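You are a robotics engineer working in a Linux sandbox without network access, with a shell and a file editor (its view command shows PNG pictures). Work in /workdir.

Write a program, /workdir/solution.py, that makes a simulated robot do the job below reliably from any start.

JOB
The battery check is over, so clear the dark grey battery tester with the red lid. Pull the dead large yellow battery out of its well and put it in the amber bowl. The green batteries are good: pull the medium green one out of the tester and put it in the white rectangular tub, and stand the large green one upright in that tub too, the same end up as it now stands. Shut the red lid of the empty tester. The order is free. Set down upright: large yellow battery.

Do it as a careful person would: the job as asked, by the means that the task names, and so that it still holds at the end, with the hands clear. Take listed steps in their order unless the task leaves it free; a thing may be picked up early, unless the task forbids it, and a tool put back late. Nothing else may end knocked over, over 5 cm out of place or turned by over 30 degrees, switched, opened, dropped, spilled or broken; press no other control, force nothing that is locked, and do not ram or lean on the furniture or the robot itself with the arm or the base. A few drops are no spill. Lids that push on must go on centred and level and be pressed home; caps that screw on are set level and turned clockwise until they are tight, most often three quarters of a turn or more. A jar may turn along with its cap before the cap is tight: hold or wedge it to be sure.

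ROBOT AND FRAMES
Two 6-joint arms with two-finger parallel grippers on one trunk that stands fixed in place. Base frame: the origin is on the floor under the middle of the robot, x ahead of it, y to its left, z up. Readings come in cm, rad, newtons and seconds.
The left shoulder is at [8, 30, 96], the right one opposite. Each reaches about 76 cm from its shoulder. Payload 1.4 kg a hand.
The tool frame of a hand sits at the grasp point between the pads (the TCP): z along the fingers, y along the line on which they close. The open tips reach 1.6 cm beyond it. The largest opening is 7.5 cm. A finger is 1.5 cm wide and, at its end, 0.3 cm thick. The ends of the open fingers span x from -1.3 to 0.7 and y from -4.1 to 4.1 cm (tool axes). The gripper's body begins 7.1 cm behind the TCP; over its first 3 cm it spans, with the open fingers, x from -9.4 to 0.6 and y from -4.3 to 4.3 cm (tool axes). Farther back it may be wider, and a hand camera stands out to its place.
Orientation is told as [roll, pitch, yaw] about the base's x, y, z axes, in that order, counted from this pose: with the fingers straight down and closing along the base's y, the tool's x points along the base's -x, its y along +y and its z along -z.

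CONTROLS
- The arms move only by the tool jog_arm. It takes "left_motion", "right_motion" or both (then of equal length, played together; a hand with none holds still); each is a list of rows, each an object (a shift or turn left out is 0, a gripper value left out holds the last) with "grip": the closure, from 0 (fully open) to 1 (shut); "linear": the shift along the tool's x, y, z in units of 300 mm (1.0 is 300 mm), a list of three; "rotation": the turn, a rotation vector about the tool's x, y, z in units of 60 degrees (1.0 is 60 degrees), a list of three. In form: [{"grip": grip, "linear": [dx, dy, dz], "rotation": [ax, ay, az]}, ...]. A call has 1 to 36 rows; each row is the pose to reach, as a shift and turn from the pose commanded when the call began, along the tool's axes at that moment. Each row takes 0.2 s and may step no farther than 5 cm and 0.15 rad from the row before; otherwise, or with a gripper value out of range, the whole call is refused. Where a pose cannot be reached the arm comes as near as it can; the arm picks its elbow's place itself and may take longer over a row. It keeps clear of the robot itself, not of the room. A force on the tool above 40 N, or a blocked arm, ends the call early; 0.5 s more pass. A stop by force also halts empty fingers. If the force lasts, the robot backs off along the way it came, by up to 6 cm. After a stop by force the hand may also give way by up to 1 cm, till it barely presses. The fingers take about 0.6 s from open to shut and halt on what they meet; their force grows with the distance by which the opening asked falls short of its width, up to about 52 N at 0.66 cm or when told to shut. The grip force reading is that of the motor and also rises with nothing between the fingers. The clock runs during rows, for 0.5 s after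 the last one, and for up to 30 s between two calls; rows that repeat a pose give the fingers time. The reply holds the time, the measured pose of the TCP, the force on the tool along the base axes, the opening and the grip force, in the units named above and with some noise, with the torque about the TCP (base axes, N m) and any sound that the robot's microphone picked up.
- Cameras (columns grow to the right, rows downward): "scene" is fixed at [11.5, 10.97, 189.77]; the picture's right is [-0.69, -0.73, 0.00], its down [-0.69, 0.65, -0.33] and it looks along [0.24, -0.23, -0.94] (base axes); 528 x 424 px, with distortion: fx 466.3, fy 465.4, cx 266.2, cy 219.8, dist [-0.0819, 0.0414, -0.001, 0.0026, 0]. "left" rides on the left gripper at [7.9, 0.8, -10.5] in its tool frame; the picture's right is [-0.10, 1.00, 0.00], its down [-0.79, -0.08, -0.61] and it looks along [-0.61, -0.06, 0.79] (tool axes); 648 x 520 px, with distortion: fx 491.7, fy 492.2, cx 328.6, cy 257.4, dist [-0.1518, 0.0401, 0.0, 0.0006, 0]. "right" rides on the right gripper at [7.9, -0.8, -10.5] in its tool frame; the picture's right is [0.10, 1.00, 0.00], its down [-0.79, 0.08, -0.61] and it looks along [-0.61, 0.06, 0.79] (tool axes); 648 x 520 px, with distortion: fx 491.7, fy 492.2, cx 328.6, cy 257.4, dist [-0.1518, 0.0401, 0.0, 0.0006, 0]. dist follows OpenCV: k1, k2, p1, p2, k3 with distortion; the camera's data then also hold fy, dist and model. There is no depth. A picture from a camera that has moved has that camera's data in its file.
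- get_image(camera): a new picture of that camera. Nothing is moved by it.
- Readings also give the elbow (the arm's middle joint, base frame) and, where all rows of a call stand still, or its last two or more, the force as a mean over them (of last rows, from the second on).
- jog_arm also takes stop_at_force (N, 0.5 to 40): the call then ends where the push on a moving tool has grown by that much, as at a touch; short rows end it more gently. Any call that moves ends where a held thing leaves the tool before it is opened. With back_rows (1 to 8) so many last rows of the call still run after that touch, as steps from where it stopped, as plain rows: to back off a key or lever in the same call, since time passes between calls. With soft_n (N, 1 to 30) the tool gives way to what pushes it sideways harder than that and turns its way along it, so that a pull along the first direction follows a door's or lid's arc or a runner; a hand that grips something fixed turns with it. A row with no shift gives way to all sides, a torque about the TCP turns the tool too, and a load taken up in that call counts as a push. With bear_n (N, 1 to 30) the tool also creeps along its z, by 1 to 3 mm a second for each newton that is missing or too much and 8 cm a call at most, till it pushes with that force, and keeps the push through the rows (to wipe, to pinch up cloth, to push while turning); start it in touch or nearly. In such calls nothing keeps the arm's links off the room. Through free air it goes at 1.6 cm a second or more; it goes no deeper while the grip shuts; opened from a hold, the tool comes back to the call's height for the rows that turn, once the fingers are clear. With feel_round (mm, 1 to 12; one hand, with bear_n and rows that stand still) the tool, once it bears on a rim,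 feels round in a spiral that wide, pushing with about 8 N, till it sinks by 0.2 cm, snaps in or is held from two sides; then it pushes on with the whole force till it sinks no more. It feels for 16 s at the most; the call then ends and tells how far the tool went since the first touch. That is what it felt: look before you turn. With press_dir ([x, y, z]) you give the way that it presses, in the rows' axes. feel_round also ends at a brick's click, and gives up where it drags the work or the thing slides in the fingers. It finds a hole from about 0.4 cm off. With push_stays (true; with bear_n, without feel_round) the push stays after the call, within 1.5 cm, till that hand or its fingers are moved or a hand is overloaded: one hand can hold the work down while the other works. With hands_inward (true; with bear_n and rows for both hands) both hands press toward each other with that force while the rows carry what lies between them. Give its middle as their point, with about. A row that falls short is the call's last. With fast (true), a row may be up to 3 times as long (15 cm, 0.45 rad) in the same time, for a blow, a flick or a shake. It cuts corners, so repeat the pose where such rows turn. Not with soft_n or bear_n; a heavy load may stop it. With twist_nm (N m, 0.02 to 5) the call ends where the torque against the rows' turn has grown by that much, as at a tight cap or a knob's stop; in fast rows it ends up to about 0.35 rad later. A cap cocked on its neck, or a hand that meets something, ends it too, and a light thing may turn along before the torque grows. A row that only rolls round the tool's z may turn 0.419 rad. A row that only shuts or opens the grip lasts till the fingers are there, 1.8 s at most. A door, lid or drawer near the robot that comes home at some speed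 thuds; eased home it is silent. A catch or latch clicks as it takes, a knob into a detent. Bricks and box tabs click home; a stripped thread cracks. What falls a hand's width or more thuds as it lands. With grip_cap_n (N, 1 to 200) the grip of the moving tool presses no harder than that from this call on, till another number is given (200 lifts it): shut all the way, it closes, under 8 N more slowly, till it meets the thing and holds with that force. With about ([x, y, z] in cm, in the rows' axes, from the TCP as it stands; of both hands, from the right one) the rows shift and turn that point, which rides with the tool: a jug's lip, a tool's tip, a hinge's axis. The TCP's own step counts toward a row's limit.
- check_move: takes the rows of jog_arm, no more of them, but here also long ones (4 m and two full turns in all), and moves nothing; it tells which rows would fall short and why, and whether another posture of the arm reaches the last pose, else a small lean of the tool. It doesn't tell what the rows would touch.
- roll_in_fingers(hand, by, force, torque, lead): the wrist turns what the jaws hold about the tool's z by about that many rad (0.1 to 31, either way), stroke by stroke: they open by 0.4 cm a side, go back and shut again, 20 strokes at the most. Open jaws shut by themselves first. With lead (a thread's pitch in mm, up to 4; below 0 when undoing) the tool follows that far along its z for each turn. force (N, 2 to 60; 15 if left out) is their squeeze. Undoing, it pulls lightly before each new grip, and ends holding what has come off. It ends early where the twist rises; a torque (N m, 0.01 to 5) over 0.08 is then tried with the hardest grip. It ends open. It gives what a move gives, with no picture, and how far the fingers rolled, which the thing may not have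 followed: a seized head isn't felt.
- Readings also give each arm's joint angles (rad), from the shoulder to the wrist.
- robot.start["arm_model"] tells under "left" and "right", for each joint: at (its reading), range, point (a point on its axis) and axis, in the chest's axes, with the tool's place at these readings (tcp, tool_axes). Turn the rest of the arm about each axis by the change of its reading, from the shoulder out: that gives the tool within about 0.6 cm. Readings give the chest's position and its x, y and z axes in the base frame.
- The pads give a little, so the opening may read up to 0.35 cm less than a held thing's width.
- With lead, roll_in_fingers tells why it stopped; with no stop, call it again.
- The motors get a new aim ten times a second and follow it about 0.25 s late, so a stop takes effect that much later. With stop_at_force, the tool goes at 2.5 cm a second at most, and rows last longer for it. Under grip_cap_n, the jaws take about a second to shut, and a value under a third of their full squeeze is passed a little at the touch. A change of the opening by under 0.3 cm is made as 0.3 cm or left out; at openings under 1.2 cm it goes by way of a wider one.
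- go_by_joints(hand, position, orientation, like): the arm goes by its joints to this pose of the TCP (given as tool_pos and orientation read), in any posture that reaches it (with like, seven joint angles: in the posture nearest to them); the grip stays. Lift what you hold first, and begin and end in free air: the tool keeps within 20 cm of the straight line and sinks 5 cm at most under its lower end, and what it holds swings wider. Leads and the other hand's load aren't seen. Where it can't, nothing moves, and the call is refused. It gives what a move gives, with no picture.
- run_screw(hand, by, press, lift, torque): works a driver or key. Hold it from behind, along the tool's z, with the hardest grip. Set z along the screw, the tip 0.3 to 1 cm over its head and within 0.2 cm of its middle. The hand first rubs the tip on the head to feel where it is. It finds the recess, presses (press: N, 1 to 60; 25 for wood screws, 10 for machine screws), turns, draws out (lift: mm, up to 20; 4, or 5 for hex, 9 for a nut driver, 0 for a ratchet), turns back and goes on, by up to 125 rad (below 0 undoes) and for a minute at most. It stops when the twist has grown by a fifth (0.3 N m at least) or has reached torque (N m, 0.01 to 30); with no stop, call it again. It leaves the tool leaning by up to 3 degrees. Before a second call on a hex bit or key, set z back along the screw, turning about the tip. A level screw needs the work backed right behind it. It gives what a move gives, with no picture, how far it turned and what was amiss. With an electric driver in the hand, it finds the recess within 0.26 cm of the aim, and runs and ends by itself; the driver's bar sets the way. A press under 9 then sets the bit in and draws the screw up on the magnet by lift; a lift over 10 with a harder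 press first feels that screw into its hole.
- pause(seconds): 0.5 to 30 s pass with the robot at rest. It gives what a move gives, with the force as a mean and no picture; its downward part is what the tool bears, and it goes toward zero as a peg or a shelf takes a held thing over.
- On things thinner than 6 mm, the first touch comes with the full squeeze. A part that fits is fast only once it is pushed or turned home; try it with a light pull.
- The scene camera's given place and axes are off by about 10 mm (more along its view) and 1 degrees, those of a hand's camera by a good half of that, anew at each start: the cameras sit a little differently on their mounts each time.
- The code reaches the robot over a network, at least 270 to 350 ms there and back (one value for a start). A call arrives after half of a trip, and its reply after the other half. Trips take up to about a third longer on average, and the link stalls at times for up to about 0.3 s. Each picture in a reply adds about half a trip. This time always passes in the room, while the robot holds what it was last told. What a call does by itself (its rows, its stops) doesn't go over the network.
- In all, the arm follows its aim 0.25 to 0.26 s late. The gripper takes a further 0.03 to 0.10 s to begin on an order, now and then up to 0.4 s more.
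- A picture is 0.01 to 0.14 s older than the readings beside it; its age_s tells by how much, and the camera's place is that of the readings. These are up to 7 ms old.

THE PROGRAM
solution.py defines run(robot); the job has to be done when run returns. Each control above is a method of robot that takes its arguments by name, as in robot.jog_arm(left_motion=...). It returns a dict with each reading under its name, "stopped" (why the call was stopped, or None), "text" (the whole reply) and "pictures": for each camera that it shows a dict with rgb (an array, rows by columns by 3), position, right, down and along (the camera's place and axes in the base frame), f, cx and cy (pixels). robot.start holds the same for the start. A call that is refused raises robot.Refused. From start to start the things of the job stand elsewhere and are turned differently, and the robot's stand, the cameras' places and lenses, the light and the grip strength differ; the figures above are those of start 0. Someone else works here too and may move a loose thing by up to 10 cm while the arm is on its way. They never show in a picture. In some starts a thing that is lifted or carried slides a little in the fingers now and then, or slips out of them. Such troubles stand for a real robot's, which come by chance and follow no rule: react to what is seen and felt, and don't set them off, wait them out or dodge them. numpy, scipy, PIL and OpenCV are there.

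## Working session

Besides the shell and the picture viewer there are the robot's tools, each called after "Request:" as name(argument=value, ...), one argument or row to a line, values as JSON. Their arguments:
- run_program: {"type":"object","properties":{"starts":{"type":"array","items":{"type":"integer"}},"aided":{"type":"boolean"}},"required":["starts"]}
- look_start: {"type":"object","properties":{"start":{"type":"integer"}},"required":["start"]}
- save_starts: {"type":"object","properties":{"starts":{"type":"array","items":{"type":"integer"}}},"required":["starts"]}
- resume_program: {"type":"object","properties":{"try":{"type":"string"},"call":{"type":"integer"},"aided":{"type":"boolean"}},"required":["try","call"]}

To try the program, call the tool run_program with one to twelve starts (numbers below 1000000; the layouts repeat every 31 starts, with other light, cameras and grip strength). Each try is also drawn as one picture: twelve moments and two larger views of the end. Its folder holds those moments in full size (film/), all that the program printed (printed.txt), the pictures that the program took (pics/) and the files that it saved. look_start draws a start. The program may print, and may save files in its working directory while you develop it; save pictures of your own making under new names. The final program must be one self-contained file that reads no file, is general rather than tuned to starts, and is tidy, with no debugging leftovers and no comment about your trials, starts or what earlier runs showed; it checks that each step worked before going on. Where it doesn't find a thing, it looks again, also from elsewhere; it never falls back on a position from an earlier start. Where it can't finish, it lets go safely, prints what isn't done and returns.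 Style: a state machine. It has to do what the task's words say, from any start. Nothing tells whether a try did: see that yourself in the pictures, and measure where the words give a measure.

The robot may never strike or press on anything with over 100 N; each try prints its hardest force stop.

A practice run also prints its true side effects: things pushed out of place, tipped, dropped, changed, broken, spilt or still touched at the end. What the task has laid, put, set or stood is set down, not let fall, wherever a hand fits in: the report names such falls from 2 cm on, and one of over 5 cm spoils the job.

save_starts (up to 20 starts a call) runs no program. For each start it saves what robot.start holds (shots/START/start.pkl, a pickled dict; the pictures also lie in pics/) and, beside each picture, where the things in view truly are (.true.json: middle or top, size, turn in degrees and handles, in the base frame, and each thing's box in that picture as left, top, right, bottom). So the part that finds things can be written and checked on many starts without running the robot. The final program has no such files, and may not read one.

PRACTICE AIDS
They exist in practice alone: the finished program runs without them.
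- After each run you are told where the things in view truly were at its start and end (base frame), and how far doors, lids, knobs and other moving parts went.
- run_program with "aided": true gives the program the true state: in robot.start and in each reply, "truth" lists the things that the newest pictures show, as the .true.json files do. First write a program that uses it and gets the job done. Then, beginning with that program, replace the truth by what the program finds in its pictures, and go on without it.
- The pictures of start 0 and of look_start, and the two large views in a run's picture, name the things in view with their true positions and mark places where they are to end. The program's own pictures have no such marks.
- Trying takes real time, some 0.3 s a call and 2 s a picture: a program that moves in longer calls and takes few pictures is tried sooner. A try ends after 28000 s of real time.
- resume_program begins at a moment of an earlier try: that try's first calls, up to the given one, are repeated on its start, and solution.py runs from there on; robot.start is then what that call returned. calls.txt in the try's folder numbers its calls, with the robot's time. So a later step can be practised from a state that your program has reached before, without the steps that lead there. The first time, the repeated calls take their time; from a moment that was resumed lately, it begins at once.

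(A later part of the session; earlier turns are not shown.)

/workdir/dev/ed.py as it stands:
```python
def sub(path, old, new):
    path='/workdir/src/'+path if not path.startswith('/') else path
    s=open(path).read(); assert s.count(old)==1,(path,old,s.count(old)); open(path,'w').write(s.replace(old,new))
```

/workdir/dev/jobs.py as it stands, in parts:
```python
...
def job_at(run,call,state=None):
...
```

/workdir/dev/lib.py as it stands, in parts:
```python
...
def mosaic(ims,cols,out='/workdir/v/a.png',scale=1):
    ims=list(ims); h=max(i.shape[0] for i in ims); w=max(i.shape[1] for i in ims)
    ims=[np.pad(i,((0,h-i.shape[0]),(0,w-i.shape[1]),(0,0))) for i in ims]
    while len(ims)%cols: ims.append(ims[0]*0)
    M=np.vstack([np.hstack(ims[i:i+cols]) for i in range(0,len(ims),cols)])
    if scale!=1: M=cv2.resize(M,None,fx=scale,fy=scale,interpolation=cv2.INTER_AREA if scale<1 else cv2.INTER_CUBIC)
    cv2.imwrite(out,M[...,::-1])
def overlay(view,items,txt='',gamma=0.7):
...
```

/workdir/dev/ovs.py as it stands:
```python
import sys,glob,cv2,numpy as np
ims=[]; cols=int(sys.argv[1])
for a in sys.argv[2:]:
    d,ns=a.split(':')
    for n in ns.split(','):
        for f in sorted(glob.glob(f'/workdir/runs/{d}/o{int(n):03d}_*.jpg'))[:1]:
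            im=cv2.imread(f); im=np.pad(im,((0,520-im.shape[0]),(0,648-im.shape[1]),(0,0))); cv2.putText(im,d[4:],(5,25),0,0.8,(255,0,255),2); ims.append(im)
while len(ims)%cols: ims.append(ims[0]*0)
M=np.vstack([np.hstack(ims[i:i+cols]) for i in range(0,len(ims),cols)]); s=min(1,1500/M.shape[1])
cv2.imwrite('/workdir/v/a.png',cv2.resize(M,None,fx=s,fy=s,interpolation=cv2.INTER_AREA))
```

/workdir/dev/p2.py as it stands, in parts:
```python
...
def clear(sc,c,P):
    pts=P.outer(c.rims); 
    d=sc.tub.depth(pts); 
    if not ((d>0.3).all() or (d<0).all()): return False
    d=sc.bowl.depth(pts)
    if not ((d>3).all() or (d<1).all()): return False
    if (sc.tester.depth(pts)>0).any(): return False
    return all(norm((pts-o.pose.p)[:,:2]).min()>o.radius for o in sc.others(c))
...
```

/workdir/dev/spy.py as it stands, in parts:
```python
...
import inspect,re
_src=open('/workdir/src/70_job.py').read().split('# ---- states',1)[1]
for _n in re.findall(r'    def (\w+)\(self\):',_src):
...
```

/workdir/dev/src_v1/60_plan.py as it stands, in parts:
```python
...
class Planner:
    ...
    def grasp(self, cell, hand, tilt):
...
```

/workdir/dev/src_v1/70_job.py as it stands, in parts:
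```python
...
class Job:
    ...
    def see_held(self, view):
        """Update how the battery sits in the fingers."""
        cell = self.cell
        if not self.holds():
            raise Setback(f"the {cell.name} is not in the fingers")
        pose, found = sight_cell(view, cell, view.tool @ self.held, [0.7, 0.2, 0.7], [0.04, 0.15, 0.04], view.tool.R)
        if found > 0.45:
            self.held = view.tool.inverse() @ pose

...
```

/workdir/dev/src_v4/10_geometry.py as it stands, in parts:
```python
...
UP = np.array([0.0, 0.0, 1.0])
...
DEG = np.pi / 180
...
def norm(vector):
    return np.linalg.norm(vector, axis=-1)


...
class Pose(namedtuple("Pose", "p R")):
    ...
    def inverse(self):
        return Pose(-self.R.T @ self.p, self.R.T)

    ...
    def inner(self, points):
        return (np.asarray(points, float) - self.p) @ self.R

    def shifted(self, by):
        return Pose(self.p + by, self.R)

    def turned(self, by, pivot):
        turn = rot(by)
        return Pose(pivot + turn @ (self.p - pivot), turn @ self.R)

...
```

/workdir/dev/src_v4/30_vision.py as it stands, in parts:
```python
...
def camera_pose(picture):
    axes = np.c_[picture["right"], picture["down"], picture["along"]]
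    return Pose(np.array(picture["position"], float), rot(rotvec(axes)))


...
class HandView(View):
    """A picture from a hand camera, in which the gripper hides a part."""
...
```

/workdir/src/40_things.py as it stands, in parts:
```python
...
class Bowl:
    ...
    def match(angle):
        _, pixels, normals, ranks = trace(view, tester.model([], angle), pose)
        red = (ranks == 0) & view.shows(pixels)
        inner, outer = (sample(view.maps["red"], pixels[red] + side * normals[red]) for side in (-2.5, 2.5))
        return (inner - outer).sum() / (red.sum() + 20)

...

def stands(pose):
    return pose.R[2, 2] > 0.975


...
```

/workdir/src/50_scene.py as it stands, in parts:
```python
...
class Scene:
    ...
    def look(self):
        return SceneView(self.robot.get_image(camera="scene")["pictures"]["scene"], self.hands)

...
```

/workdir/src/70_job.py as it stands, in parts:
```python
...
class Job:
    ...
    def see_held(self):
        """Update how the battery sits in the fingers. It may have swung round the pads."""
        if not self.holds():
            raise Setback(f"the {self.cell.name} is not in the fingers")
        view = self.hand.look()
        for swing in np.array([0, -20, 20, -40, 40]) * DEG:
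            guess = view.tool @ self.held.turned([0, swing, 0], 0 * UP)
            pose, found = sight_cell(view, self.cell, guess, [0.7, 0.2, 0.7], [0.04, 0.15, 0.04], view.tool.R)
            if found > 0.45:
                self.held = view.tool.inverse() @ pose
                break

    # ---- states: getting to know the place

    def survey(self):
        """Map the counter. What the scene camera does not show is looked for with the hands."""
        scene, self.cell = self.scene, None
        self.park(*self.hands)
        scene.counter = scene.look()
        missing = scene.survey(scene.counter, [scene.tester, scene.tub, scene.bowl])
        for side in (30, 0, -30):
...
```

```bash
cd /workdir && sed -n '1,/^\[100\]/p' runs/049_start38/log.txt | grep -v "end_evidence\|find_tester\|find_bowl\|== calibrate\|== choose" | awk '/== carry/{p=1} p' | sed 's/array//g; s/ battery//g' | cut -c1-170 | head -75; grep find_tub runs/049_start38/log.txt | head -2
```

```text
== carry large green 
[41] pic scene 
     find_tub 0.70 [ 47.   -33.75] 0
     find_tub 0.70 [ 47.   -33.75] 0
     route [([ 36.44, -16.48, 102.15]), ([ 43.62, -25.11, 102.15]), ([ 50.8 , -33.73, 102.15]), ([ 50.8 , -33.73, 102.15])]
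[42] r t=86 n=15 read=[ 51.77 -31.62 102.38] F=[-4.1  1.9 -3.5] w=3.12 gf=51.5  
[43] r t=87 n=1 read=[ 51.95 -31.97 102.37] F=[-5.7  0.1 -3.8] w=3.12 gf=51.2  
[44] pic right 
     fit [ 50.62 -33.7   99.4 ] up=[ 0.01 -0.    1.  ] f=0.35 tool [ 1.72 -0.03  2.02]
     fit [ 50.36 -33.69  99.19] up=[-0.24  0.01  0.97] f=0.33 tool [ 2.06 -0.04  2.02]
     fit [ 50.76 -33.71  99.2 ] up=[ 0.16 -0.02  0.99] f=0.36 tool [ 1.74 -0.03  2.27]
     fit [ 50.29 -33.66  99.74] up=[-0.48  0.06  0.88] f=0.20 tool [ 1.76 -0.01  1.55]
     fit [ 49.68 -33.58  99.42] up=[ 0.73 -0.09  0.68] f=0.16 tool [2.44 0.01 1.41]
[45] pic scene 
     find_tub 0.01 [ 45.5  -32.25] 64
     find_tub 0.59 [ 50.  -41.5] 168
!! SETBACK carry the tub has been moved
== recover large green 
[46] r t=91 n=3 read=[ 51.97 -31.98 102.39] F=[-4.9  0.3 -3.4] w=3.12 gf=50.6  
== lift large green 
[47] r t=93 n=7 read=[ 52.1  -32.1  105.45] F=[-8.1  0.2 -6.5] w=3.12 gf=51.2  
[48] pic right 
     fit [ 50.67 -33.85 102.47] up=[-0.07 -0.01  1.  ] f=0.38 tool [ 1.79 -0.06  1.92]
     fit [ 50.55 -33.87 102.24] up=[-0.22 -0.03  0.98] f=0.42 tool [ 2.03 -0.08  2.02]
     fit [ 50.96 -33.87 102.85] up=[ 0.14 -0.02  0.99] f=0.31 tool [ 1.32 -0.05  1.81]
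     fit [ 51.76 -34.02 102.72] up=[-0.59  0.06  0.81] f=0.13 tool [ 0.79 -0.13  2.43]
     fit [ 49.48 -33.69 104.77] up=[ 0.67 -0.09  0.73] f=0.00 tool [ 1.24  0.   -0.62]
== carry large green 
[49] pic scene 
     find_tub 0.60 [ 50.25 -41.75] 168
     find_tub 0.60 [ 50.25 -41.75] 168
     route [([ 50.79, -33.73, 104.65]), ([ 52.25, -38.01, 104.65]), ([ 53.71, -42.28, 104.65]), ([ 53.71, -42.28, 102.15])]
[50] r t=98 n=9 read=[ 55.02 -40.82 101.66] F=[ 8.7 -2.2  2.6] w=3.12 gf=50.8  
[51] r t=99 n=1 read=[ 54.98 -40.82 102.3 ] F=[ 1.1  0.5 -4.5] w=3.12 gf=51.1  
[52] pic right 
     fit [ 53.22 -42.41  99.51] up=[-0.09  0.03  1.  ] f=0.42 tool [ 1.89 -0.05  1.61]
     fit [ 53.27 -42.45  99.54] up=[-0.33  0.06  0.94] f=0.27 tool [ 1.82 -0.08  1.62]
     fit [ 53.12 -42.36  99.85] up=[ 0.24 -0.06  0.97] f=0.30 tool [ 1.76 -0.03  1.28]
     fit [ 54.34 -42.77 100.01] up=[-0.65  0.2   0.73] f=0.26 tool [ 0.68 -0.11  1.98]
     fit [ 51.83 -41.92 102.51] up=[ 0.6  -0.16  0.78] f=0.00 tool [ 1.1   0.07 -1.63]
[53] pic scene 
     find_tub 0.04 [ 51.25 -41.  ] 176
     find_tub 0.09 [ 43.25 -49.5 ] 100
== lower large green place [ 53.91 -42.33  91.8 ] axis [ 0. -0.  1.] c0.4 True held [ 0.81 -0.    1.28] [-0.64  0.   -0.77]
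[54] r t=104 n=5 read=[ 55.73 -40.92  99.81] F=[ 6.3 -1.5  3.1] w=3.12 gf=50.9  
[55] r t=105 n=1 read=[ 55.72 -40.78  99.77] F=[ 6.8 -2.6  5. ] w=3.12 gf=50.8  
[56] r t=106 n=1 read=[ 55.64 -40.76  99.64] F=[-3.6  0.9  1.8] w=3.12 gf=50.8  
[57] r t=107 n=1 read=[ 55.61 -40.83  99.61] F=[-3.2  0.9  4. ] w=3.12 gf=51.0  
[58] r t=108 n=1 read=[ 55.64 -40.86  99.55] F=[-5.5  1.5  3.9] w=3.12 gf=51.0  
[59] r t=110 n=4 read=[ 55.7  -40.91  99.79] F=[ 4.1 -0.5  3.8] w=3.12 gf=50.7  
!! SETBACK lower the large green met something above the floor
== recover large green 
[60] r t=111 n=3 read=[ 55.7  -40.91  99.79] F=[ 3.7 -1.1  2.7] w=3.12 gf=50.9  
== lift large green 
[61] r t=114 n=7 read=[ 55.   -40.73 101.96] F=[-5.4  1.9 -3.9] w=3.12 gf=51.1  
[62] r t=115 n=1 read=[ 55.09 -40.58 101.13] F=[ 3.5 -1.1  0.2] w=3.12 gf=50.7  
[63] r t=116 n=1 read=[ 55.04 -40.62 100.69] F=[1.5 0.1 1. ] w=3.12 gf=51.0  
[64] pic right 
     fit [ 53.13 -42.25  97.94] up=[-0.09  0.01  1.  ] f=0.42 tool [ 1.97 -0.07  1.47]
     fit [ 52.76 -42.2   98.  ] up=[-0.28  0.04  0.96] f=0.32 tool [ 2.21 -0.12  1.18]
     fit [ 53.45 -42.31  97.35] up=[ 0.12 -0.03  0.99] f=0.44 tool [ 2.1  -0.05  2.13]
     fit [ 54.26 -42.6   98.56] up=[-0.68  0.16  0.71] f=0.11 tool [ 0.66 -0.13  1.76]
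     fit [ 54.22 -42.61  98.29] up=[ 0.63 -0.16  0.76] f=0.14 tool [ 0.87 -0.15  1.94]
== carry large green 
[65] pic scene 
     find_tub 0.04 [ 49.75 -41.  ] 168
     find_tub 0.09 [ 43.25 -49.5 ] 100
     route [([ 53.71, -42.28, 102.15]), ([ 53.71, -42.28, 102.15]), ([ 53.71, -42.28, 102.15]), ([ 53.71, -42.28, 102.15])]
[66] r t=120 n=4 read=[ 55.01 -40.63 101.95] F=[-5.3  1.2 -3.8] w=3.12 gf=51.2  
[67] r t=121 n=1 read=[ 54.97 -40.59 102.35] F=[-2.4  1.1 -3. ] w=3.12 gf=50.8  
[68] pic right 
     fit [ 52.98 -42.15 100.04] up=[-0.04  0.02  1.  ] f=0.35 tool [ 1.76 -0.05  1.1 ]
     fit [ 53.02 -42.2   99.93] up=[-0.43  0.08  0.9 ] f=0.20 tool [ 1.79 -0.09  1.22]
     fit [ 53.67 -42.33 100.41] up=[ 0.25 -0.06  0.97] f=0.31 tool [ 0.98 -0.05  1.27]
     fit [ 54.27 -42.61 100.29] up=[-0.67  0.18  0.72] f=0.00 tool [ 0.56 -0.17  1.77]
     find_tub 0.70 [ 47.   -33.75] 0
     find_tub 0.70 [ 47.   -33.75] 0
```

View /workdir/runs/049_start38/film.png

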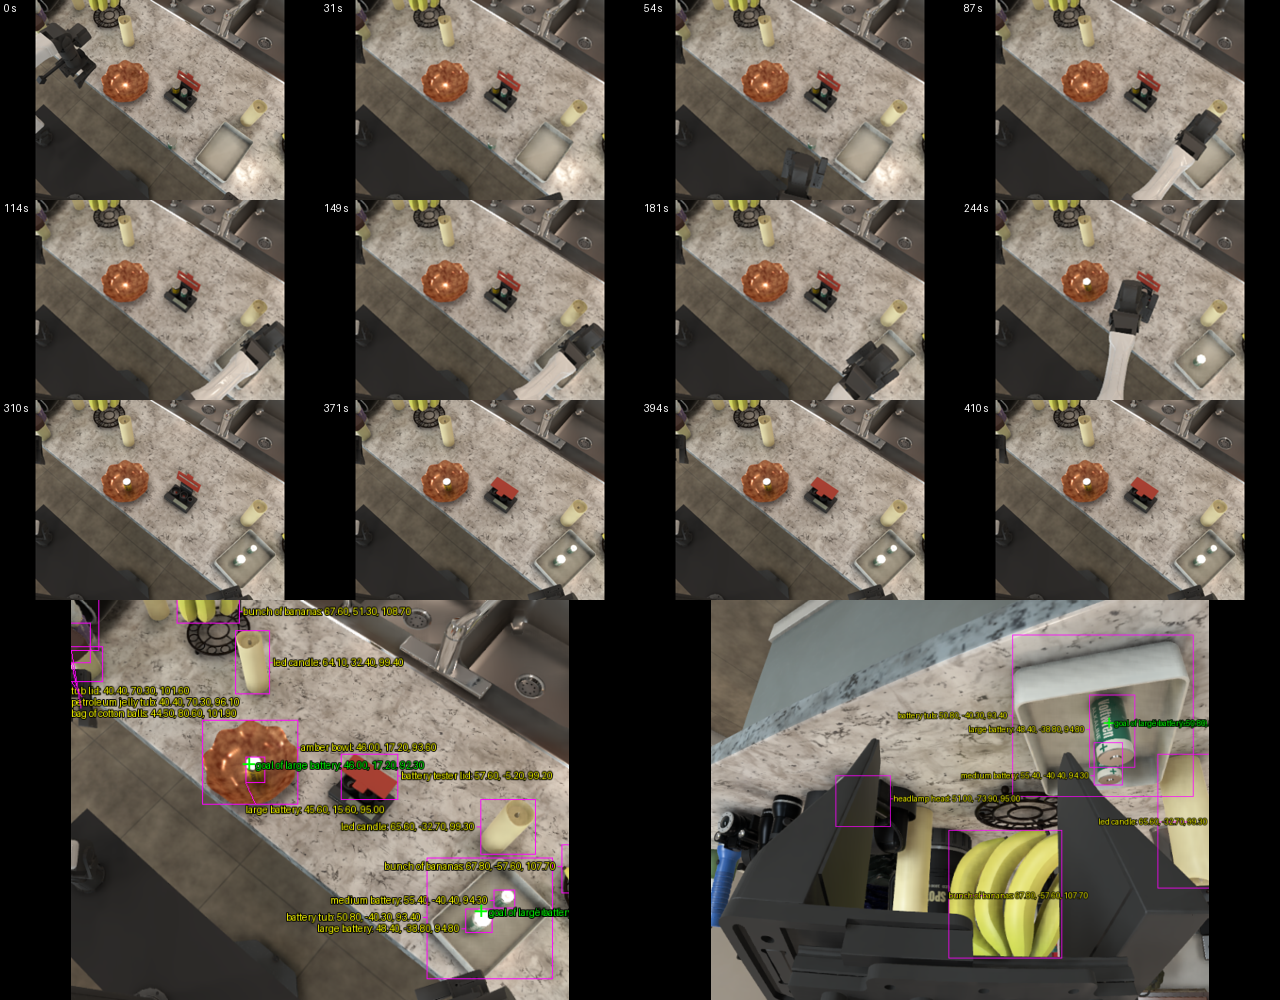

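```bash
cd /workdir && sed -n '/^\[30\]/,/^\[41\]/p' runs/049_start38/log.txt | sed 's/array//g; s/ battery//g' | cut -c1-150; sed -n '/^\[68\]/,/^\[112\]/p' runs/049_start38/log.txt | grep -v "end_evidence\|find_t\|find_bowl\|== calibrate\|== choose\|n=1 " | sed 's/array//g; s/ battery//g' | cut -c1-150 | grep -v "f=0.[0-3]"; python3 dev/ovs.py 3 049_start38:$(grep -B1 -m1 "== carry" runs/049_start38/log.txt >/dev/null; awk '/== lift/{p=1} p&&/pic right/{print substr($1,2)+0; n++} n>=6{exit}' runs/049_start38/log.txt | paste -sd,)
```

```text
[30] r t=66 n=1 read=[ 34.23 -15.93  96.42] F=[ 0.6 -0.6 -1.5] w=5.79 gf=0.1  
[31] r t=68 n=1 read=[ 34.27 -16.    96.42] F=[ 0.2 -0.1 -1.6] w=5.79 gf=0.0  
[32] pic right 
     fit [ 36.72 -16.36  94.61] up=[0.   0.01 1.  ] f=0.66 
     end_evidence 0.96
[33] r t=71 n=8 read=[ 37.85 -14.77  97.22] F=[-2.8 -1.8 -1.3] w=5.79 gf=0.0  
[34] r t=72 n=1 read=[ 37.9  -14.76  97.06] F=[-1.5 -0.3  0.8] w=5.79 gf=0.2  
[35] r t=73 n=1 read=[ 37.85 -14.7   96.72] F=[-0.2  0.4  0.7] w=5.79 gf=0.1  
[36] r t=74 n=1 read=[ 37.68 -14.68  96.46] F=[1.3 1.3 3.2] w=5.79 gf=0.0  
== close large green 
[37] r t=76 n=3 read=[ 37.64 -14.69  96.44] F=[ 1.1 -0.2  1.6] w=3.21 gf=50.4  
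== lift large green 
[38] r t=78 n=7 read=[ 36.87 -15.08  98.49] F=[ 0.4  0.  -3.3] w=3.21 gf=51.1  
[39] r t=79 n=1 read=[ 37.45 -14.71  99.52] F=[ 1.2  0.4 -2.1] w=3.36 gf=0.2  
[40] pic right 
     fit [ 36.4  -16.42  96.08] up=[0.1  0.06 0.99] f=0.45 tool [ 1.94 -0.02  2.5 ]
     fit [ 36.25 -16.51  96.04] up=[-0.04 -0.03  1.  ] f=0.45 tool [ 2.1  -0.05  2.42]
     fit [ 36.39 -16.43  96.56] up=[0.12 0.07 0.99] f=0.34 tool [ 1.64 -0.02  2.12]
     fit [ 36.31 -16.29  97.49] up=[-0.43 -0.23  0.87] f=0.00 tool [1.06 0.14 1.39]
     fit [ 36.64 -16.88  99.22] up=[0.51 0.25 0.82] f=0.00 tool [-0.1  -0.53  0.1 ]
== carry large green 
[41] pic scene 
[68] pic right 
[69] pic scene 
== lower large green place [ 53.91 -42.33  91.8 ] axis [ 0. -0.  1.] c0.4 True held [ 0.81 -0.    1.28] [-0.64  0.   -0.77]
[70] r t=126 n=5 read=[ 56.44 -40.8   99.92] F=[ 8.8 -2.1  4.7] w=3.12 gf=51.3  
[75] r t=132 n=4 read=[ 56.07 -40.84  99.83] F=[ 3.1 -1.2  6. ] w=3.15 gf=51.2  
!! SETBACK lower the large green met something above the floor
== recover large green 
[76] r t=133 n=3 read=[ 56.08 -40.84  99.83] F=[2.3 0.3 5.5] w=3.15 gf=51.6  
== lift large green 
[77] r t=136 n=7 read=[ 54.95 -40.6  100.74] F=[-5.8  1.1 -4.7] w=3.15 gf=50.9  
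[78] pic right 
     fit [ 52.95 -42.21  98.61] up=[ 0.03 -0.02  1.  ] f=0.42 tool [ 1.67 -0.08  0.93]
== carry large green 
[79] pic scene 
     route [([ 53.71, -42.28, 102.15]), ([ 53.71, -42.28, 102.15]), ([ 53.71, -42.28, 102.15]), ([ 53.71, -42.28, 102.15])]
[80] r t=140 n=4 read=[ 55.03 -40.58 102.43] F=[-4.5  0.7 -4.6] w=3.15 gf=51.1  
[81] pic right 
[82] pic scene 
== lower large green place [ 53.91 -42.33  91.8 ] axis [ 0. -0.  1.] c0.4 True held [ 0.81 -0.    1.28] [-0.64  0.   -0.77]
[83] r t=145 n=5 read=[ 55.89 -40.8   99.87] F=[ 5.7 -0.1  5.8] w=3.15 gf=51.0  
[88] r t=151 n=4 read=[ 56.25 -40.86  99.81] F=[ 5.6 -1.7  5.8] w=3.15 gf=50.9  
!! SETBACK lower the large green met something above the floor
== recover large green 
[89] r t=152 n=3 read=[ 56.26 -40.85  99.79] F=[ 4.4 -0.6  4.4] w=3.15 gf=51.2  
== lift large green 
[90] r t=155 n=7 read=[ 54.97 -40.57 100.87] F=[-8.1  1.7 -5.1] w=3.15 gf=51.0  
[91] pic right 
     fit [ 52.75 -42.13  97.46] up=[ 0.26 -0.07  0.96] f=0.62 tool [ 2.66 -0.07  1.8 ]
== carry large green 
[92] pic scene 
     route [([ 53.71, -42.28, 104.03]), ([ 49.91, -41.43, 104.01]), ([ 46.11, -40.59, 103.86]), ([ 46.11, -40.59, 103.86])]
[93] r t=159 n=7 read=[ 47.42 -38.38 103.66] F=[ 3.7 -1.   0.3] w=3.15 gf=50.9  
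[95] pic right 
     fit [ 46.02 -40.43  99.44] up=[ 0.05 -0.02  1.  ] f=0.60 
[96] pic scene 
== lower large green place [ 46.09 -40.67  91.8 ] axis [ 0. -0.  1.] c1.0 True held [ 3.54 -0.08  2.34] [-0.86 -0.   -0.51]
[97] r t=164 n=4 read=[ 47.23 -38.72 100.83] F=[ 4.  -1.   0.5] w=3.15 gf=51.2  
[98] r t=166 n=3 read=[ 47.09 -38.8  100.29] F=[0.9 0.5 0.2] w=3.15 gf=50.9  
[99] r t=167 n=3 read=[ 47.25 -38.77  99.75] F=[-0.3  0.6 -0.1] w=3.15 gf=50.4  
[100] r t=169 n=3 read=[ 47.58 -38.89  99.7 ] F=[-2.3  0.2  2.2] w=3.15 gf=50.8  
[101] r t=170 n=3 read=[ 47.93 -38.99  99.64] F=[-0.2  0.4  3.9] w=3.15 gf=51.3  
== release large green 
== verify large green 
[107] pic right 
     fit [ 47.5  -40.98  94.75] up=[0. 0. 1.] f=0.67 
     plan ('large yellow', ('right', 'top', 0.7))
     plan ('medium green', ('right', 'top', 2.7))
== aim large yellow top o4.0 right t 55 tilt 55 yaw -2 slope 0 skew 0 at [56.73 -2.94 95.65] up [0. 0. 1.]
[110] pic right 
     fit [58.88 -6.53 91.58] up=[ 0.02 -0.01  1.  ] f=0.81 
== reach large yellow 
```

View /workdir/v/a.png

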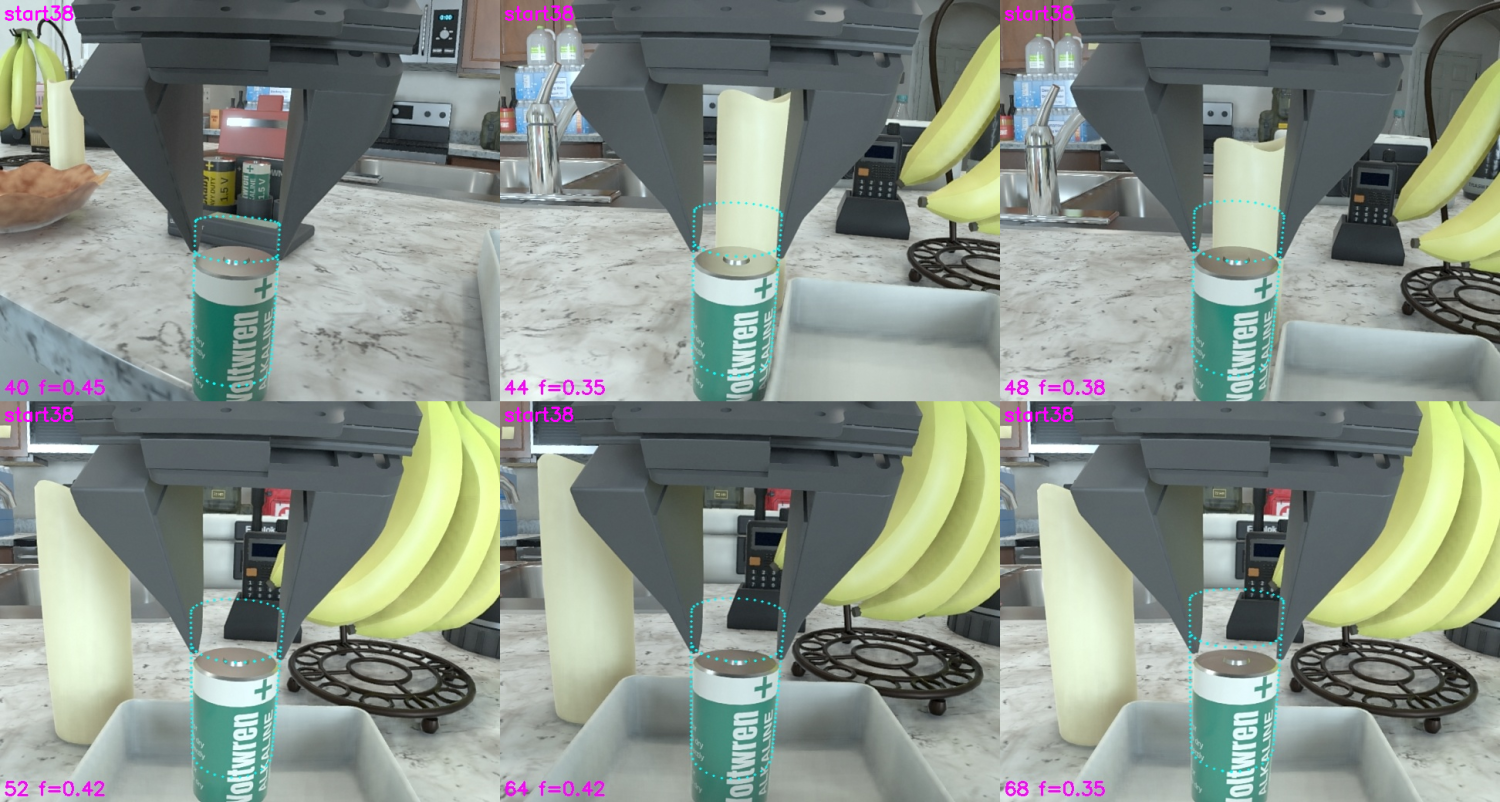

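```bash
cd /workdir && cat > dev/heldstat.py <<'E'
import re,glob,numpy as np
rows=[]
for f in sorted(glob.glob('/workdir/runs/0[2-9]*/log.txt')):
    st=None; n=None; cur=None; prev=None
    for l in open(f):
        if l.startswith('=='):
            st=l.split()[1]; cell=' '.join(l.split()[2:4])
            if st=='close': prev=None
        m=re.match(r'\[(\d+)\] pic (left|right)',l)
        if m and st in('lift','carry'): cur=dict(run=f.split('/')[-2],n=int(m[1]),st=st,cell=cell,fits=[],prev=prev); rows.append(cur); prev=cur
        elif l.startswith('['): cur=None
        m=re.match(r'\s+fit .* f=([\d.]+)(?: tool \[(.*)\])?',l)
        if m and cur: cur['fits'].append((float(m[1]),np.array(m[2].split(),float) if m[2] else None))
rows=[r for r in rows if r['fits']]
f0=np.array([r['fits'][0][0] for r in rows]); print(len(rows),np.histogram(f0,[0,.3,.4,.45,.5,.55,.6,.65,.7,.8,1.01]))
for r in rows:
    if r['fits'][0][0]<0.55 and r['run']!='049_start38': print(r['run'],r['n'],r['st'],r['cell'],[x[0] for x in r['fits']],r['fits'][-1][1])
d=[(np.linalg.norm(r['fits'][-1][1]-r['prev']['fits'][-1][1]),r['run'],r['n']) for r in rows if r['prev'] and r['prev']['fits'] and r['fits'][-1][1] is not None and r['prev']['fits'][-1][1] is not None]
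print([(round(float(a),1),b,c) for a,b,c in sorted(d)[-12:]], np.percentile([x[0] for x in d],[50,90]))
E
python3 dev/heldstat.py | cut -c1-400 | tail -50; sed -n '/^def fit(/,/^def /p;/^def slide/,/^def /p;/^def spread_of/,/^def /p' src/30_vision.py
```

```text
319 (array([ 17,   5,   8,   7,   4,  11,  20,  30, 102, 115]), array([0.  , 0.3 , 0.4 , 0.45, 0.5 , 0.55, 0.6 , 0.65, 0.7 , 0.8 , 1.01]))
032_start0 123 lift medium green [0.0] [ 0.28 -0.19  0.74]
032_start0 127 carry medium green [0.38] [ 0.27 -0.19  0.73]
034_start0 67 lift large green [0.0] [-1.9  -0.06  1.82]
034_start0 169 lift large green [0.47] [-2.04  0.21  2.53]
034_start0 172 carry large green [0.46] [-2.    0.18  2.5 ]
034_start0 316 lift large green [0.42] [-0.33  0.01  0.74]
034_start0 320 carry large green [0.4] [-0.36  0.01  0.76]
034_start0 357 lift large green [0.0] [-2.13  0.13  1.43]
034_start0 407 carry large green [0.0] [-1.02  0.01  2.65]
034_start0 448 lift large green [0.51] [0.28 0.24 0.64]
034_start0 451 carry large green [0.49] [0.09 0.24 0.9 ]
035_start0 59 lift large green [0.53] [-0.06 -0.02  0.77]
035_start0 62 carry large green [0.0, 0.0, 0.0, 0.0, 0.0] [ 0.09 -0.27  0.06]
035_start0 180 lift large yellow [0.45] [-0.03  0.05  0.87]
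035_start3 84 lift large green [0.0, 0.0, 0.0, 0.0, 0.0] [ 0.47  0.03 -0.06]
035_start3 87 carry large green [0.0, 0.0, 0.0, 0.0, 0.0] [1.99 0.06 1.57]
036_start4 139 lift large green [0.0, 0.0, 0.0, 0.0, 0.0] [ 0.33 -0.08  0.83]
036_start4 143 carry large green [0.0, 0.0, 0.0, 0.0, 0.0] [1.33 0.08 1.45]
036_start6 64 lift large green [0.24, 0.0, 0.0, 0.0, 0.0] [0.09 0.4  0.18]
036_start6 89 lift large green [0.0, 0.0, 0.0, 0.0, 0.0] [ 0.45 -0.04  0.22]
036_start6 93 carry large green [0.0, 0.0, 0.0, 0.0, 0.0] [ 1.59 -0.02  1.75]
036_start6 284 lift large yellow [0.41, 0.0, 0.0, 0.0, 0.0] [-0.05  0.05 -0.15]
036_start6 288 carry large yellow [0.45, 0.38, 0.0, 0.0, 0.0] [ 1.75 -0.29  0.35]
041_start13 80 lift large yellow [0.0, 0.0, 0.0, 0.0, 0.0] [ 0.07 -0.27  0.09]
041_start13 85 carry large yellow [0.0, 0.0, 0.0, 0.0, 0.0] [ 0.16 -0.14  0.15]
042_start17 169 lift large yellow [0.48] [-0.15  0.04  1.13]
042_start17 172 carry large yellow [0.43, 0.43, 0.0, 0.0, 0.0] [ 0.72 -0.09  1.09]
042_start9 61 lift large green [0.52] [-0.46  0.04  0.82]
047_start2 238 lift medium green [0.0, 0.0, 0.0, 0.0, 0.0] [ 1.09 -0.    1.2 ]
047_start2 242 carry medium green [0.0, 0.0, 0.0, 0.0, 0.0] [0.85 0.09 1.15]
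049_start40 101 carry medium green [0.42, 0.34, 0.52] [ 0.24 -0.03  1.28]
[(0.9, '049_start32', 133), (0.9, '042_start17', 172), (1.0, '049_start38', 52), (1.2, '036_start4', 143), (1.9, '036_start6', 288), (1.9, '036_start6', 93), (2.2, '035_start3', 87), (2.4, '049_start38', 48), (2.9, '049_start38', 44), (3.6, '049_start38', 64), (3.7, '049_start38', 68), (4.1, '049_start38', 78)] [0.1002469  0.54475115]
def fit(sights, pose, pivot, spread, reaches=(16, 12, 8, 5, 4, 3), start=None):
    """Move a pose until the models lie on their edges in the (view, model) sights.

    The rows of spread are the likely shifts and turns (about pivot). The search begins at
    the place of start, if given. Gives the pose and the share of the outline that was found.
    """
    def moved(amounts):
        twist = amounts @ spread
        return pose.turned(twist[3:], pivot).shifted(twist[:3])

    def gaps(amounts):
        now = moved(amounts)
        return np.concatenate([((view.project(now.outer(points)) - pixels) * normals).sum(1)
                               for (view, _), (points, pixels, normals, _) in zip(sights, edges)])

    amounts, free = np.linalg.pinv(spread[:, :3].T) @ ((start or pose).p - pose.p), np.eye(len(spread))
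    for reach in reaches:
        edges = [find_edges(view, model, moved(amounts), reach) for view, model in sights]
        strength = np.concatenate([edge[3] for edge in edges])
        if len(strength) < 20:
            return pose, 0.0
        for _ in range(3):
            gap = gaps(amounts)
            slope = np.array([gaps(amounts + 1e-3 * step) - gap for step in free]) / 1e-3
            weighted = slope * strength ** 2 / ((reach / 4) ** 2 + gap ** 2)
            amounts = amounts - np.linalg.solve(weighted @ slope.T + free, weighted @ gap + amounts)
    return moved(amounts), np.mean((np.abs(gaps(amounts)) < reaches[-1] / 2) & (strength > 0.15))


def spread_of(shifts, turns, axes=np.eye(3)):
def spread_of(shifts, turns, axes=np.eye(3)):
    return np.diag(np.r_[shifts, turns]) @ np.kron(np.eye(2), axes.T)


def slide(view, model, pose, span, cell):
def slide(view, model, pose, span, cell):
    """The pixel shift, within span, at which the model's outline meets most contrast, and that contrast."""
    points, pixels, normals, ranks = trace(view, model, pose)
    ranks = np.where(view.screened(pose.outer(points)), -1, ranks)
    count = int(span / cell)
    score = np.zeros((2 * count + 1,) * 2)
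    for rank in set(ranks) - {-1}:
        image = cv2.GaussianBlur(view.maps[Model.COLOURS[rank]], (0, 0), 0.7 * cell)[::cell, ::cell]
        free = ~view.hidden[::cell, ::cell]
        image, free = (np.pad(layer, 2 * count + 3) for layer in (image * (0.4 if rank > 2 else 1), free))
        for pixel, normal in zip(pixels[ranks == rank] / cell + count + 3, normals[ranks == rank]):
            ends = np.round([pixel - 1.5 * normal, pixel + 1.5 * normal]).astype(int)
            if ends.min() >= 0 and (ends.max(0) + 2 * count < image.shape[::-1]).all():
                inner, outer = (np.s_[row:row + 2 * count + 1, column:column + 2 * count + 1] for column, row in ends)
                contrast = (image[inner] - image[outer]) * (free[inner] & free[outer])
                score += np.abs(contrast) if rank == Model.BARE else contrast
    row, column = np.unravel_index(score.argmax(), score.shape)
    return (np.array([column, row]) - count) * cell, score.max() / max(len(pixels), 1)


def fit_mount(hand, views):
```

```bash
cd /workdir && cat dev/lib.py | head -40; cat dev/jobs.py | head -30; ls dev
```

```text
import glob,pickle,sys,os,json,time
src=''.join(open(f).read() for f in sorted(glob.glob('/workdir/src/[0-8]*.py')))
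exec(compile(src,'/workdir/dev/_all.py','exec')); open('/workdir/dev/_all.py','w').write(src)
np.set_printoptions(precision=2,suppress=True,linewidth=200)
class Fake:
    class Refused(Exception): pass
    def __init__(s,st): s.start=pickle.load(open(f'/workdir/shots/{st%31}/start.pkl','rb')) if isinstance(st,int) else st
def mosaic(ims,cols,out='/workdir/v/a.png',scale=1):
    ims=list(ims); h=max(i.shape[0] for i in ims); w=max(i.shape[1] for i in ims)
    ims=[np.pad(i,((0,h-i.shape[0]),(0,w-i.shape[1]),(0,0))) for i in ims]
    while len(ims)%cols: ims.append(ims[0]*0)
    M=np.vstack([np.hstack(ims[i:i+cols]) for i in range(0,len(ims),cols)])
    if scale!=1: M=cv2.resize(M,None,fx=scale,fy=scale,interpolation=cv2.INTER_AREA if scale<1 else cv2.INTER_CUBIC)
    cv2.imwrite(out,M[...,::-1])
def overlay(view,items,txt='',gamma=0.7):
    im=(255*(view.picture['rgb']/255.)**gamma).astype(np.uint8)
    for model,pose in items:
        for u in trace(view,model,pose)[1]:
            if np.abs(u).max()<3000: cv2.circle(im,tuple((u*16).astype(int)),16,(0,255,255),-1,cv2.LINE_AA,4)
    if isinstance(view,HandView): im=np.ascontiguousarray(im[::-1,::-1])
    cv2.putText(im,txt,(5,im.shape[0]-10),0,0.7,(255,0,255),2)
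    return im
exec(open('/workdir/dev/lib.py').read())
import io
def job_at(run,call,state=None):
    S,L=pickle.load(open(f'/workdir/runs/{run}/log.pkl','rb')); robot=Fake(S)
    n,name,b=[x for x in pickle.load(open(f'/workdir/runs/{run}/snap.pkl','rb')) if x[0]<=call and state in(None,x[1])][-1]
    u=pickle.Unpickler(io.BytesIO(b)); u.persistent_load=lambda k: robot if k=='ROBOT' else None if k=='BIG' else globals()[k]
    job=u.load(); tried=job.planner; job.planner=Planner(job.hands,job.scene)
    for h in job.hands:
        if h.reply is None: h.reply=S
    pics=[e[2] for e in L[:n] if e[0]=='get_image' and e[1]['camera']=='scene']
    job.scene.counter=View(pics[0]['pictures']['scene'])
    return job,n,L
G.pkl
_all.py
a10.py
a7.py
a8.py
a9.py
base.py
cases.py
crop.py
data.py
drop.py
e1.py
e10.py
e11.py
e12.py
e2.py
e3.py
e4.py
e5.py
e6.py
e7.py
e8.py
e9.py
ed.py
edge.py
ends_build.py
ends_eval.py
ends_show.py
fallback1.py
fing.py
heldstat.py
jobs.py
kin.py
lg.sh
lib.py
lidx.py
lidx.txt
mount.pkl
ov.py
ovs.py
p1.py
p2.py
p3.py
p4.py
pics.py
reach.py
replay.py
res.py
resume.txt
s1.py
s2.py
s3.py
snaps.py
spy.py
src_v1
src_v2
src_v3
src_v4
stub.py
sum.sh
t1.py
t10.py
t11.py
t12.py
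t13.py
t14.py
t15.py
t2.py
t3.py
t4.py
t5.py
t6.py
t7.py
t8.py
t9.py
tmodel.py
```

```bash
cd /workdir && python3 - <<'E'
import sys; sys.path.insert(0,'/workdir/dev')
from ed import sub
sub('40_things.py','''def stands(pose):
''','''def sight_held(view, cell, held):
    """A battery's pose in the tool frame. It may have slid down, or swung round the pads, since it was last seen."""
    guesses = [held.shifted(-far * view.tool.R[2]) for far in (0, 1.4, 2.8)]
    guesses += [held.turned([0, swing * DEG, 0], 0 * UP) for swing in (-20, 20, -40, 40)]
    best, least = held, 0.45
    for guess in guesses:
        pose, found = sight_cell(view, cell, view.tool @ guess, [0.7, 0.2, 0.7], [0.04, 0.15, 0.04], view.tool.R)
        if found > least:
            best, least = view.tool.inverse() @ pose, found + 0.05
        if found > 0.65:
            break
    return best


def stands(pose):
''')
sub('70_job.py','''        """Update how the battery sits in the fingers. It may have swung round the pads."""
''','''        """Update how the battery sits in the fingers."""
''')
s=open('src/70_job.py').read()
a=s.index('        view = self.hand.look()\n        for swing in'); b=s.index('    # ---- states: getting')
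s=s[:a]+'        self.held = sight_held(self.hand.look(), self.cell, self.held)\n\n'+s[b:]
open('src/70_job.py','w').write(s)
E
cat > dev/heldtest.py <<'E'
exec(open('/workdir/dev/jobs.py').read())
_sc=sight_cell; F=[]
def sight_cell(*a):
    r=_sc(*a); F.append(round(float(r[1]),2)); return r
ims=[]
for arg in sys.argv[1:]:
    run,ns=arg.split(':')
    for n in map(int,ns.split(',')):
        job,_,L=job_at(run,n-1); hand=job.hand; pic=L[n-1][2]['pictures'][hand.side]
        hand.reply=[e[2] for e in L[:n-1] if e[0]=='jog_arm'][-1]
        joints=hand.arm.inverse(camera_pose(pic)@hand.told_mount.inverse())[0]; view=HandView(pic,hand,joints)
        F.clear(); t=time.time(); h=sight_held(view,job.cell,job.held)
        print(run,n,job.grasp.kind,F,job.held.p,'->',h.p,'turn %.0f'%(np.arccos(min(1,h.R[:,2]@job.held.R[:,2]))/DEG),'overlap %.1f'%(job.cell.length/2-abs(h.inner([0,0,1.6])[2])),'%.1fs'%(time.time()-t))
        ims.append(overlay(view,[(job.cell.model,view.tool@h)],f'{run} {n}'))
mosaic(ims,4,scale=0.55)
E
python3 dev/heldtest.py 049_start38:40,44,52,68 049_start40:101 042_start17:169,172 036_start6:288 047_start2:238 041_start13:80 045_start2:38 049_start32:133
```

```text
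049_start38 40 top [0.45, 0.72] [ 0.81 -0.    1.28] -> [ 2.91 -0.04  3.47] turn 2 overlap -0.3 0.3s
049_start38 44 top [0.35, 0.76] [ 0.81 -0.    1.28] -> [ 2.91 -0.04  3.49] turn 2 overlap -0.3 0.2s
049_start38 52 top [0.42, 0.51, 0.73] [ 0.81 -0.    1.28] -> [ 2.96 -0.05  3.42] turn 2 overlap -0.3 0.3s
049_start38 68 top [0.35, 0.77] [ 0.81 -0.    1.28] -> [ 3.09 -0.05  3.26] turn 6 overlap -0.3 0.2s
049_start40 101 top [0.42, 0.48, 0.45, 0.34, 0.52, 0.42, 0.33] [0.42 0.01 0.87] -> [ 2.04 -0.13  0.71] turn 2 overlap 1.6 0.8s
042_start17 169 side [0.48, 0.49, 0.0, 0.14, 0.0, 0.12, 0.0] [-0.05 -0.    0.87] -> [-0.15  0.04  1.13] turn 1 overlap 2.9 0.9s
042_start17 172 side [0.43, 0.44, 0.0, 0.43, 0.0, 0.0, 0.0] [-0.15  0.04  1.13] -> [-0.15  0.04  1.13] turn 0 overlap 2.9 0.9s
036_start6 288 side [0.45, 0.42, 0.0, 0.38, 0.0, 0.0, 0.0] [0.   0.   0.95] -> [0.   0.   0.95] turn 0 overlap 2.6 0.9s
047_start2 238 side [0.0, 0.0, 0.0, 0.0, 0.0, 0.0, 0.0] [0.49 0.   1.33] -> [0.49 0.   1.33] turn 0 overlap 1.9 0.9s
041_start13 80 side [0.0, 0.0, 0.0, 0.0, 0.0, 0.0, 0.0] [-0.07  0.    0.81] -> [-0.07  0.    0.81] turn 0 overlap 2.5 1.0sTraceback (most recent call last):
  File "/workdir/dev/heldtest.py", line 9, in <module>
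    job,_,L=job_at(run,n-1); hand=job.hand; pic=L[n-1][2]['pictures'][hand.side]
                                                ~~~~~~~~~~~~~~~~~~~~~^^^^^^^^^^^
KeyError: 'left'
```

View /workdir/v/a.png

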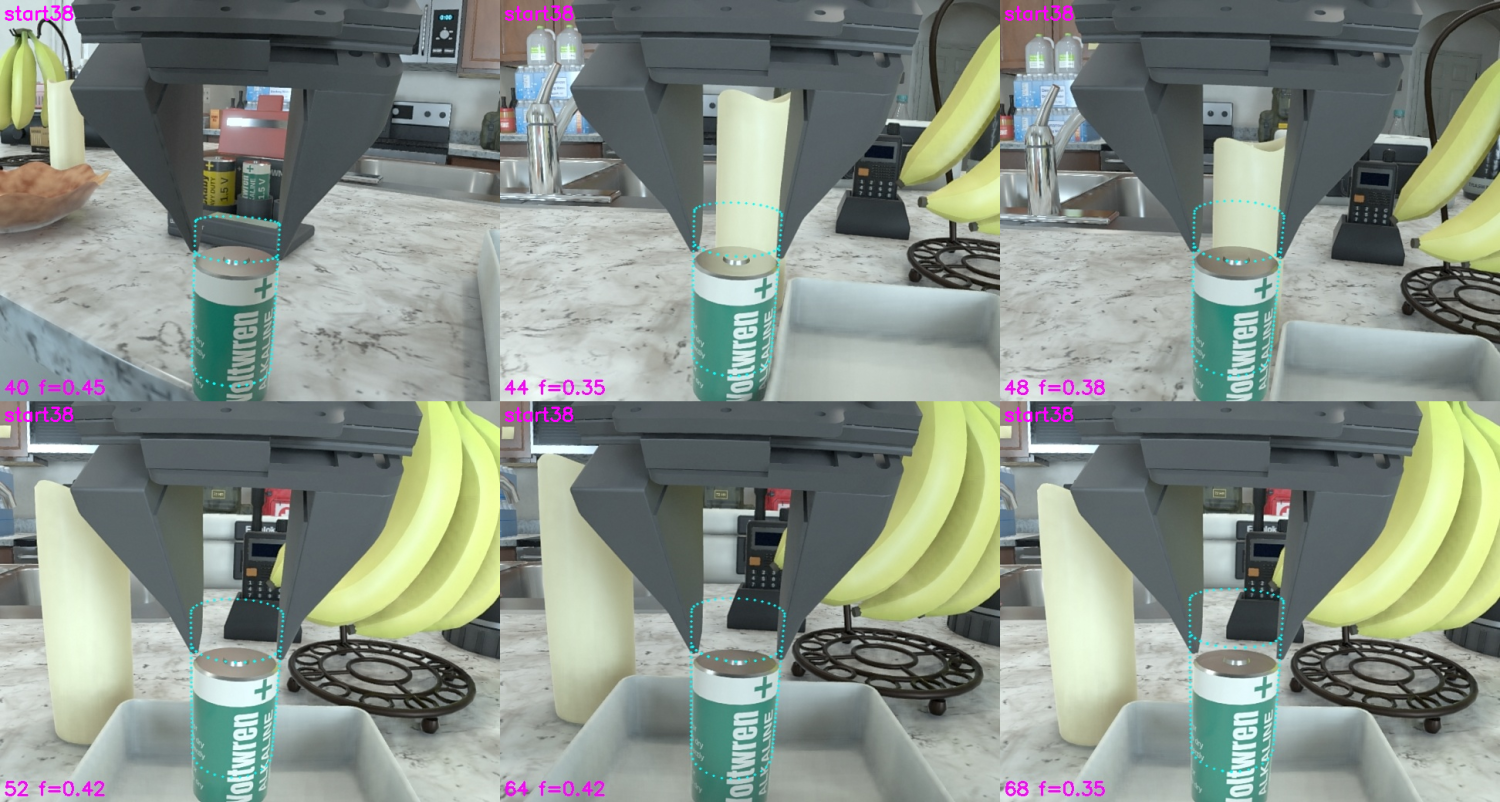

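```bash
cd /workdir && sed -n '/== lift medium/,/== release medium/p' runs/049_start40/log.txt | grep -v "find_\|route" | cut -c1-140; python3 dev/heldtest.py 049_start38:40 049_start40:97,101 045_start2:37 2>&1 | tail -4
```

```text
== lift medium green battery 
[95] l t=170 n=7 read=[ 56.61   4.05 100.55] F=[-7.6  3.4 -3.1] w=2.44 gf=58.3  
[96] l t=171 n=1 read=[ 56.76   3.81 100.91] F=[ 7.1 -3.1  3.1] w=2.44 gf=57.8  
[97] pic left 
     fit [58.28  3.41 98.93] up=[ 0.04 -0.02  1.  ] f=0.74 tool [0.42 0.01 0.87]
== carry medium green battery 
[98] pic scene 
[99] l t=176 n=14 read=[ 44.19 -14.08 101.68] F=[-6.3  6.6 -3.9] w=2.44 gf=58.6  
[100] l t=178 n=1 read=[ 44.25 -14.38 102.27] F=[ 3.7 -2.9  2.4] w=2.44 gf=58.0  
[101] pic left 
     fit [ 45.86 -15.25 100.15] up=[ 0.04 -0.06  1.  ] f=0.42 tool [ 0.48 -0.28  0.95]
     fit [ 45.22 -14.33  99.  ] up=[-0.17  0.2   0.96] f=0.34 tool [ 2.08 -0.14  0.93]
     fit [ 46.31 -15.38 100.1 ] up=[ 0.08 -0.08  0.99] f=0.52 tool [ 0.24 -0.03  1.28]
[102] pic scene 
== lower medium green battery place [ 46.25 -14.9   91.8 ] axis [-0.  0.  1.] c0.2 True held [ 0.24 -0.03  1.28] [-0.8  -0.01 -0.6 ]
[103] l t=182 n=5 read=[ 44.   -13.92  97.42] F=[ 5.3 -5.   1.2] w=2.44 gf=58.3  
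[104] l t=183 n=1 read=[ 44.   -13.89  97.79] F=[ 7.4 -8.4  0.3] w=2.44 gf=58.0  
[105] l t=184 n=3 read=[ 44.11 -13.78  97.24] F=[ 1.3 -0.3  0.1] w=2.44 gf=58.4  
[106] l t=186 n=3 read=[ 44.08 -13.87  96.85] F=[ 1.5 -0.1  1. ] w=2.44 gf=58.2  
[107] l t=187 n=3 read=[ 44.31 -14.09  96.77] F=[ 0.8 -0.5  1.9] w=2.44 gf=57.7  
== release medium green battery 
049_start38 40 top [0.45, 0.72] [ 0.81 -0.    1.28] -> [ 2.91 -0.04  3.47] turn 2 overlap -0.3 0.2s
049_start40 97 top [0.74] [ 0.32 -0.    0.94] -> [0.42 0.01 0.87] turn 2 overlap 2.3 0.1s
049_start40 101 top [0.42, 0.48, 0.45, 0.34, 0.52, 0.42, 0.33] [0.42 0.01 0.87] -> [ 2.04 -0.13  0.71] turn 2 overlap 1.6 0.9s
045_start2 37 top [0.8] [ 1.15 -0.02  1.2 ] -> [1.14 0.   1.16] turn 2 overlap 2.4 0.1s
```

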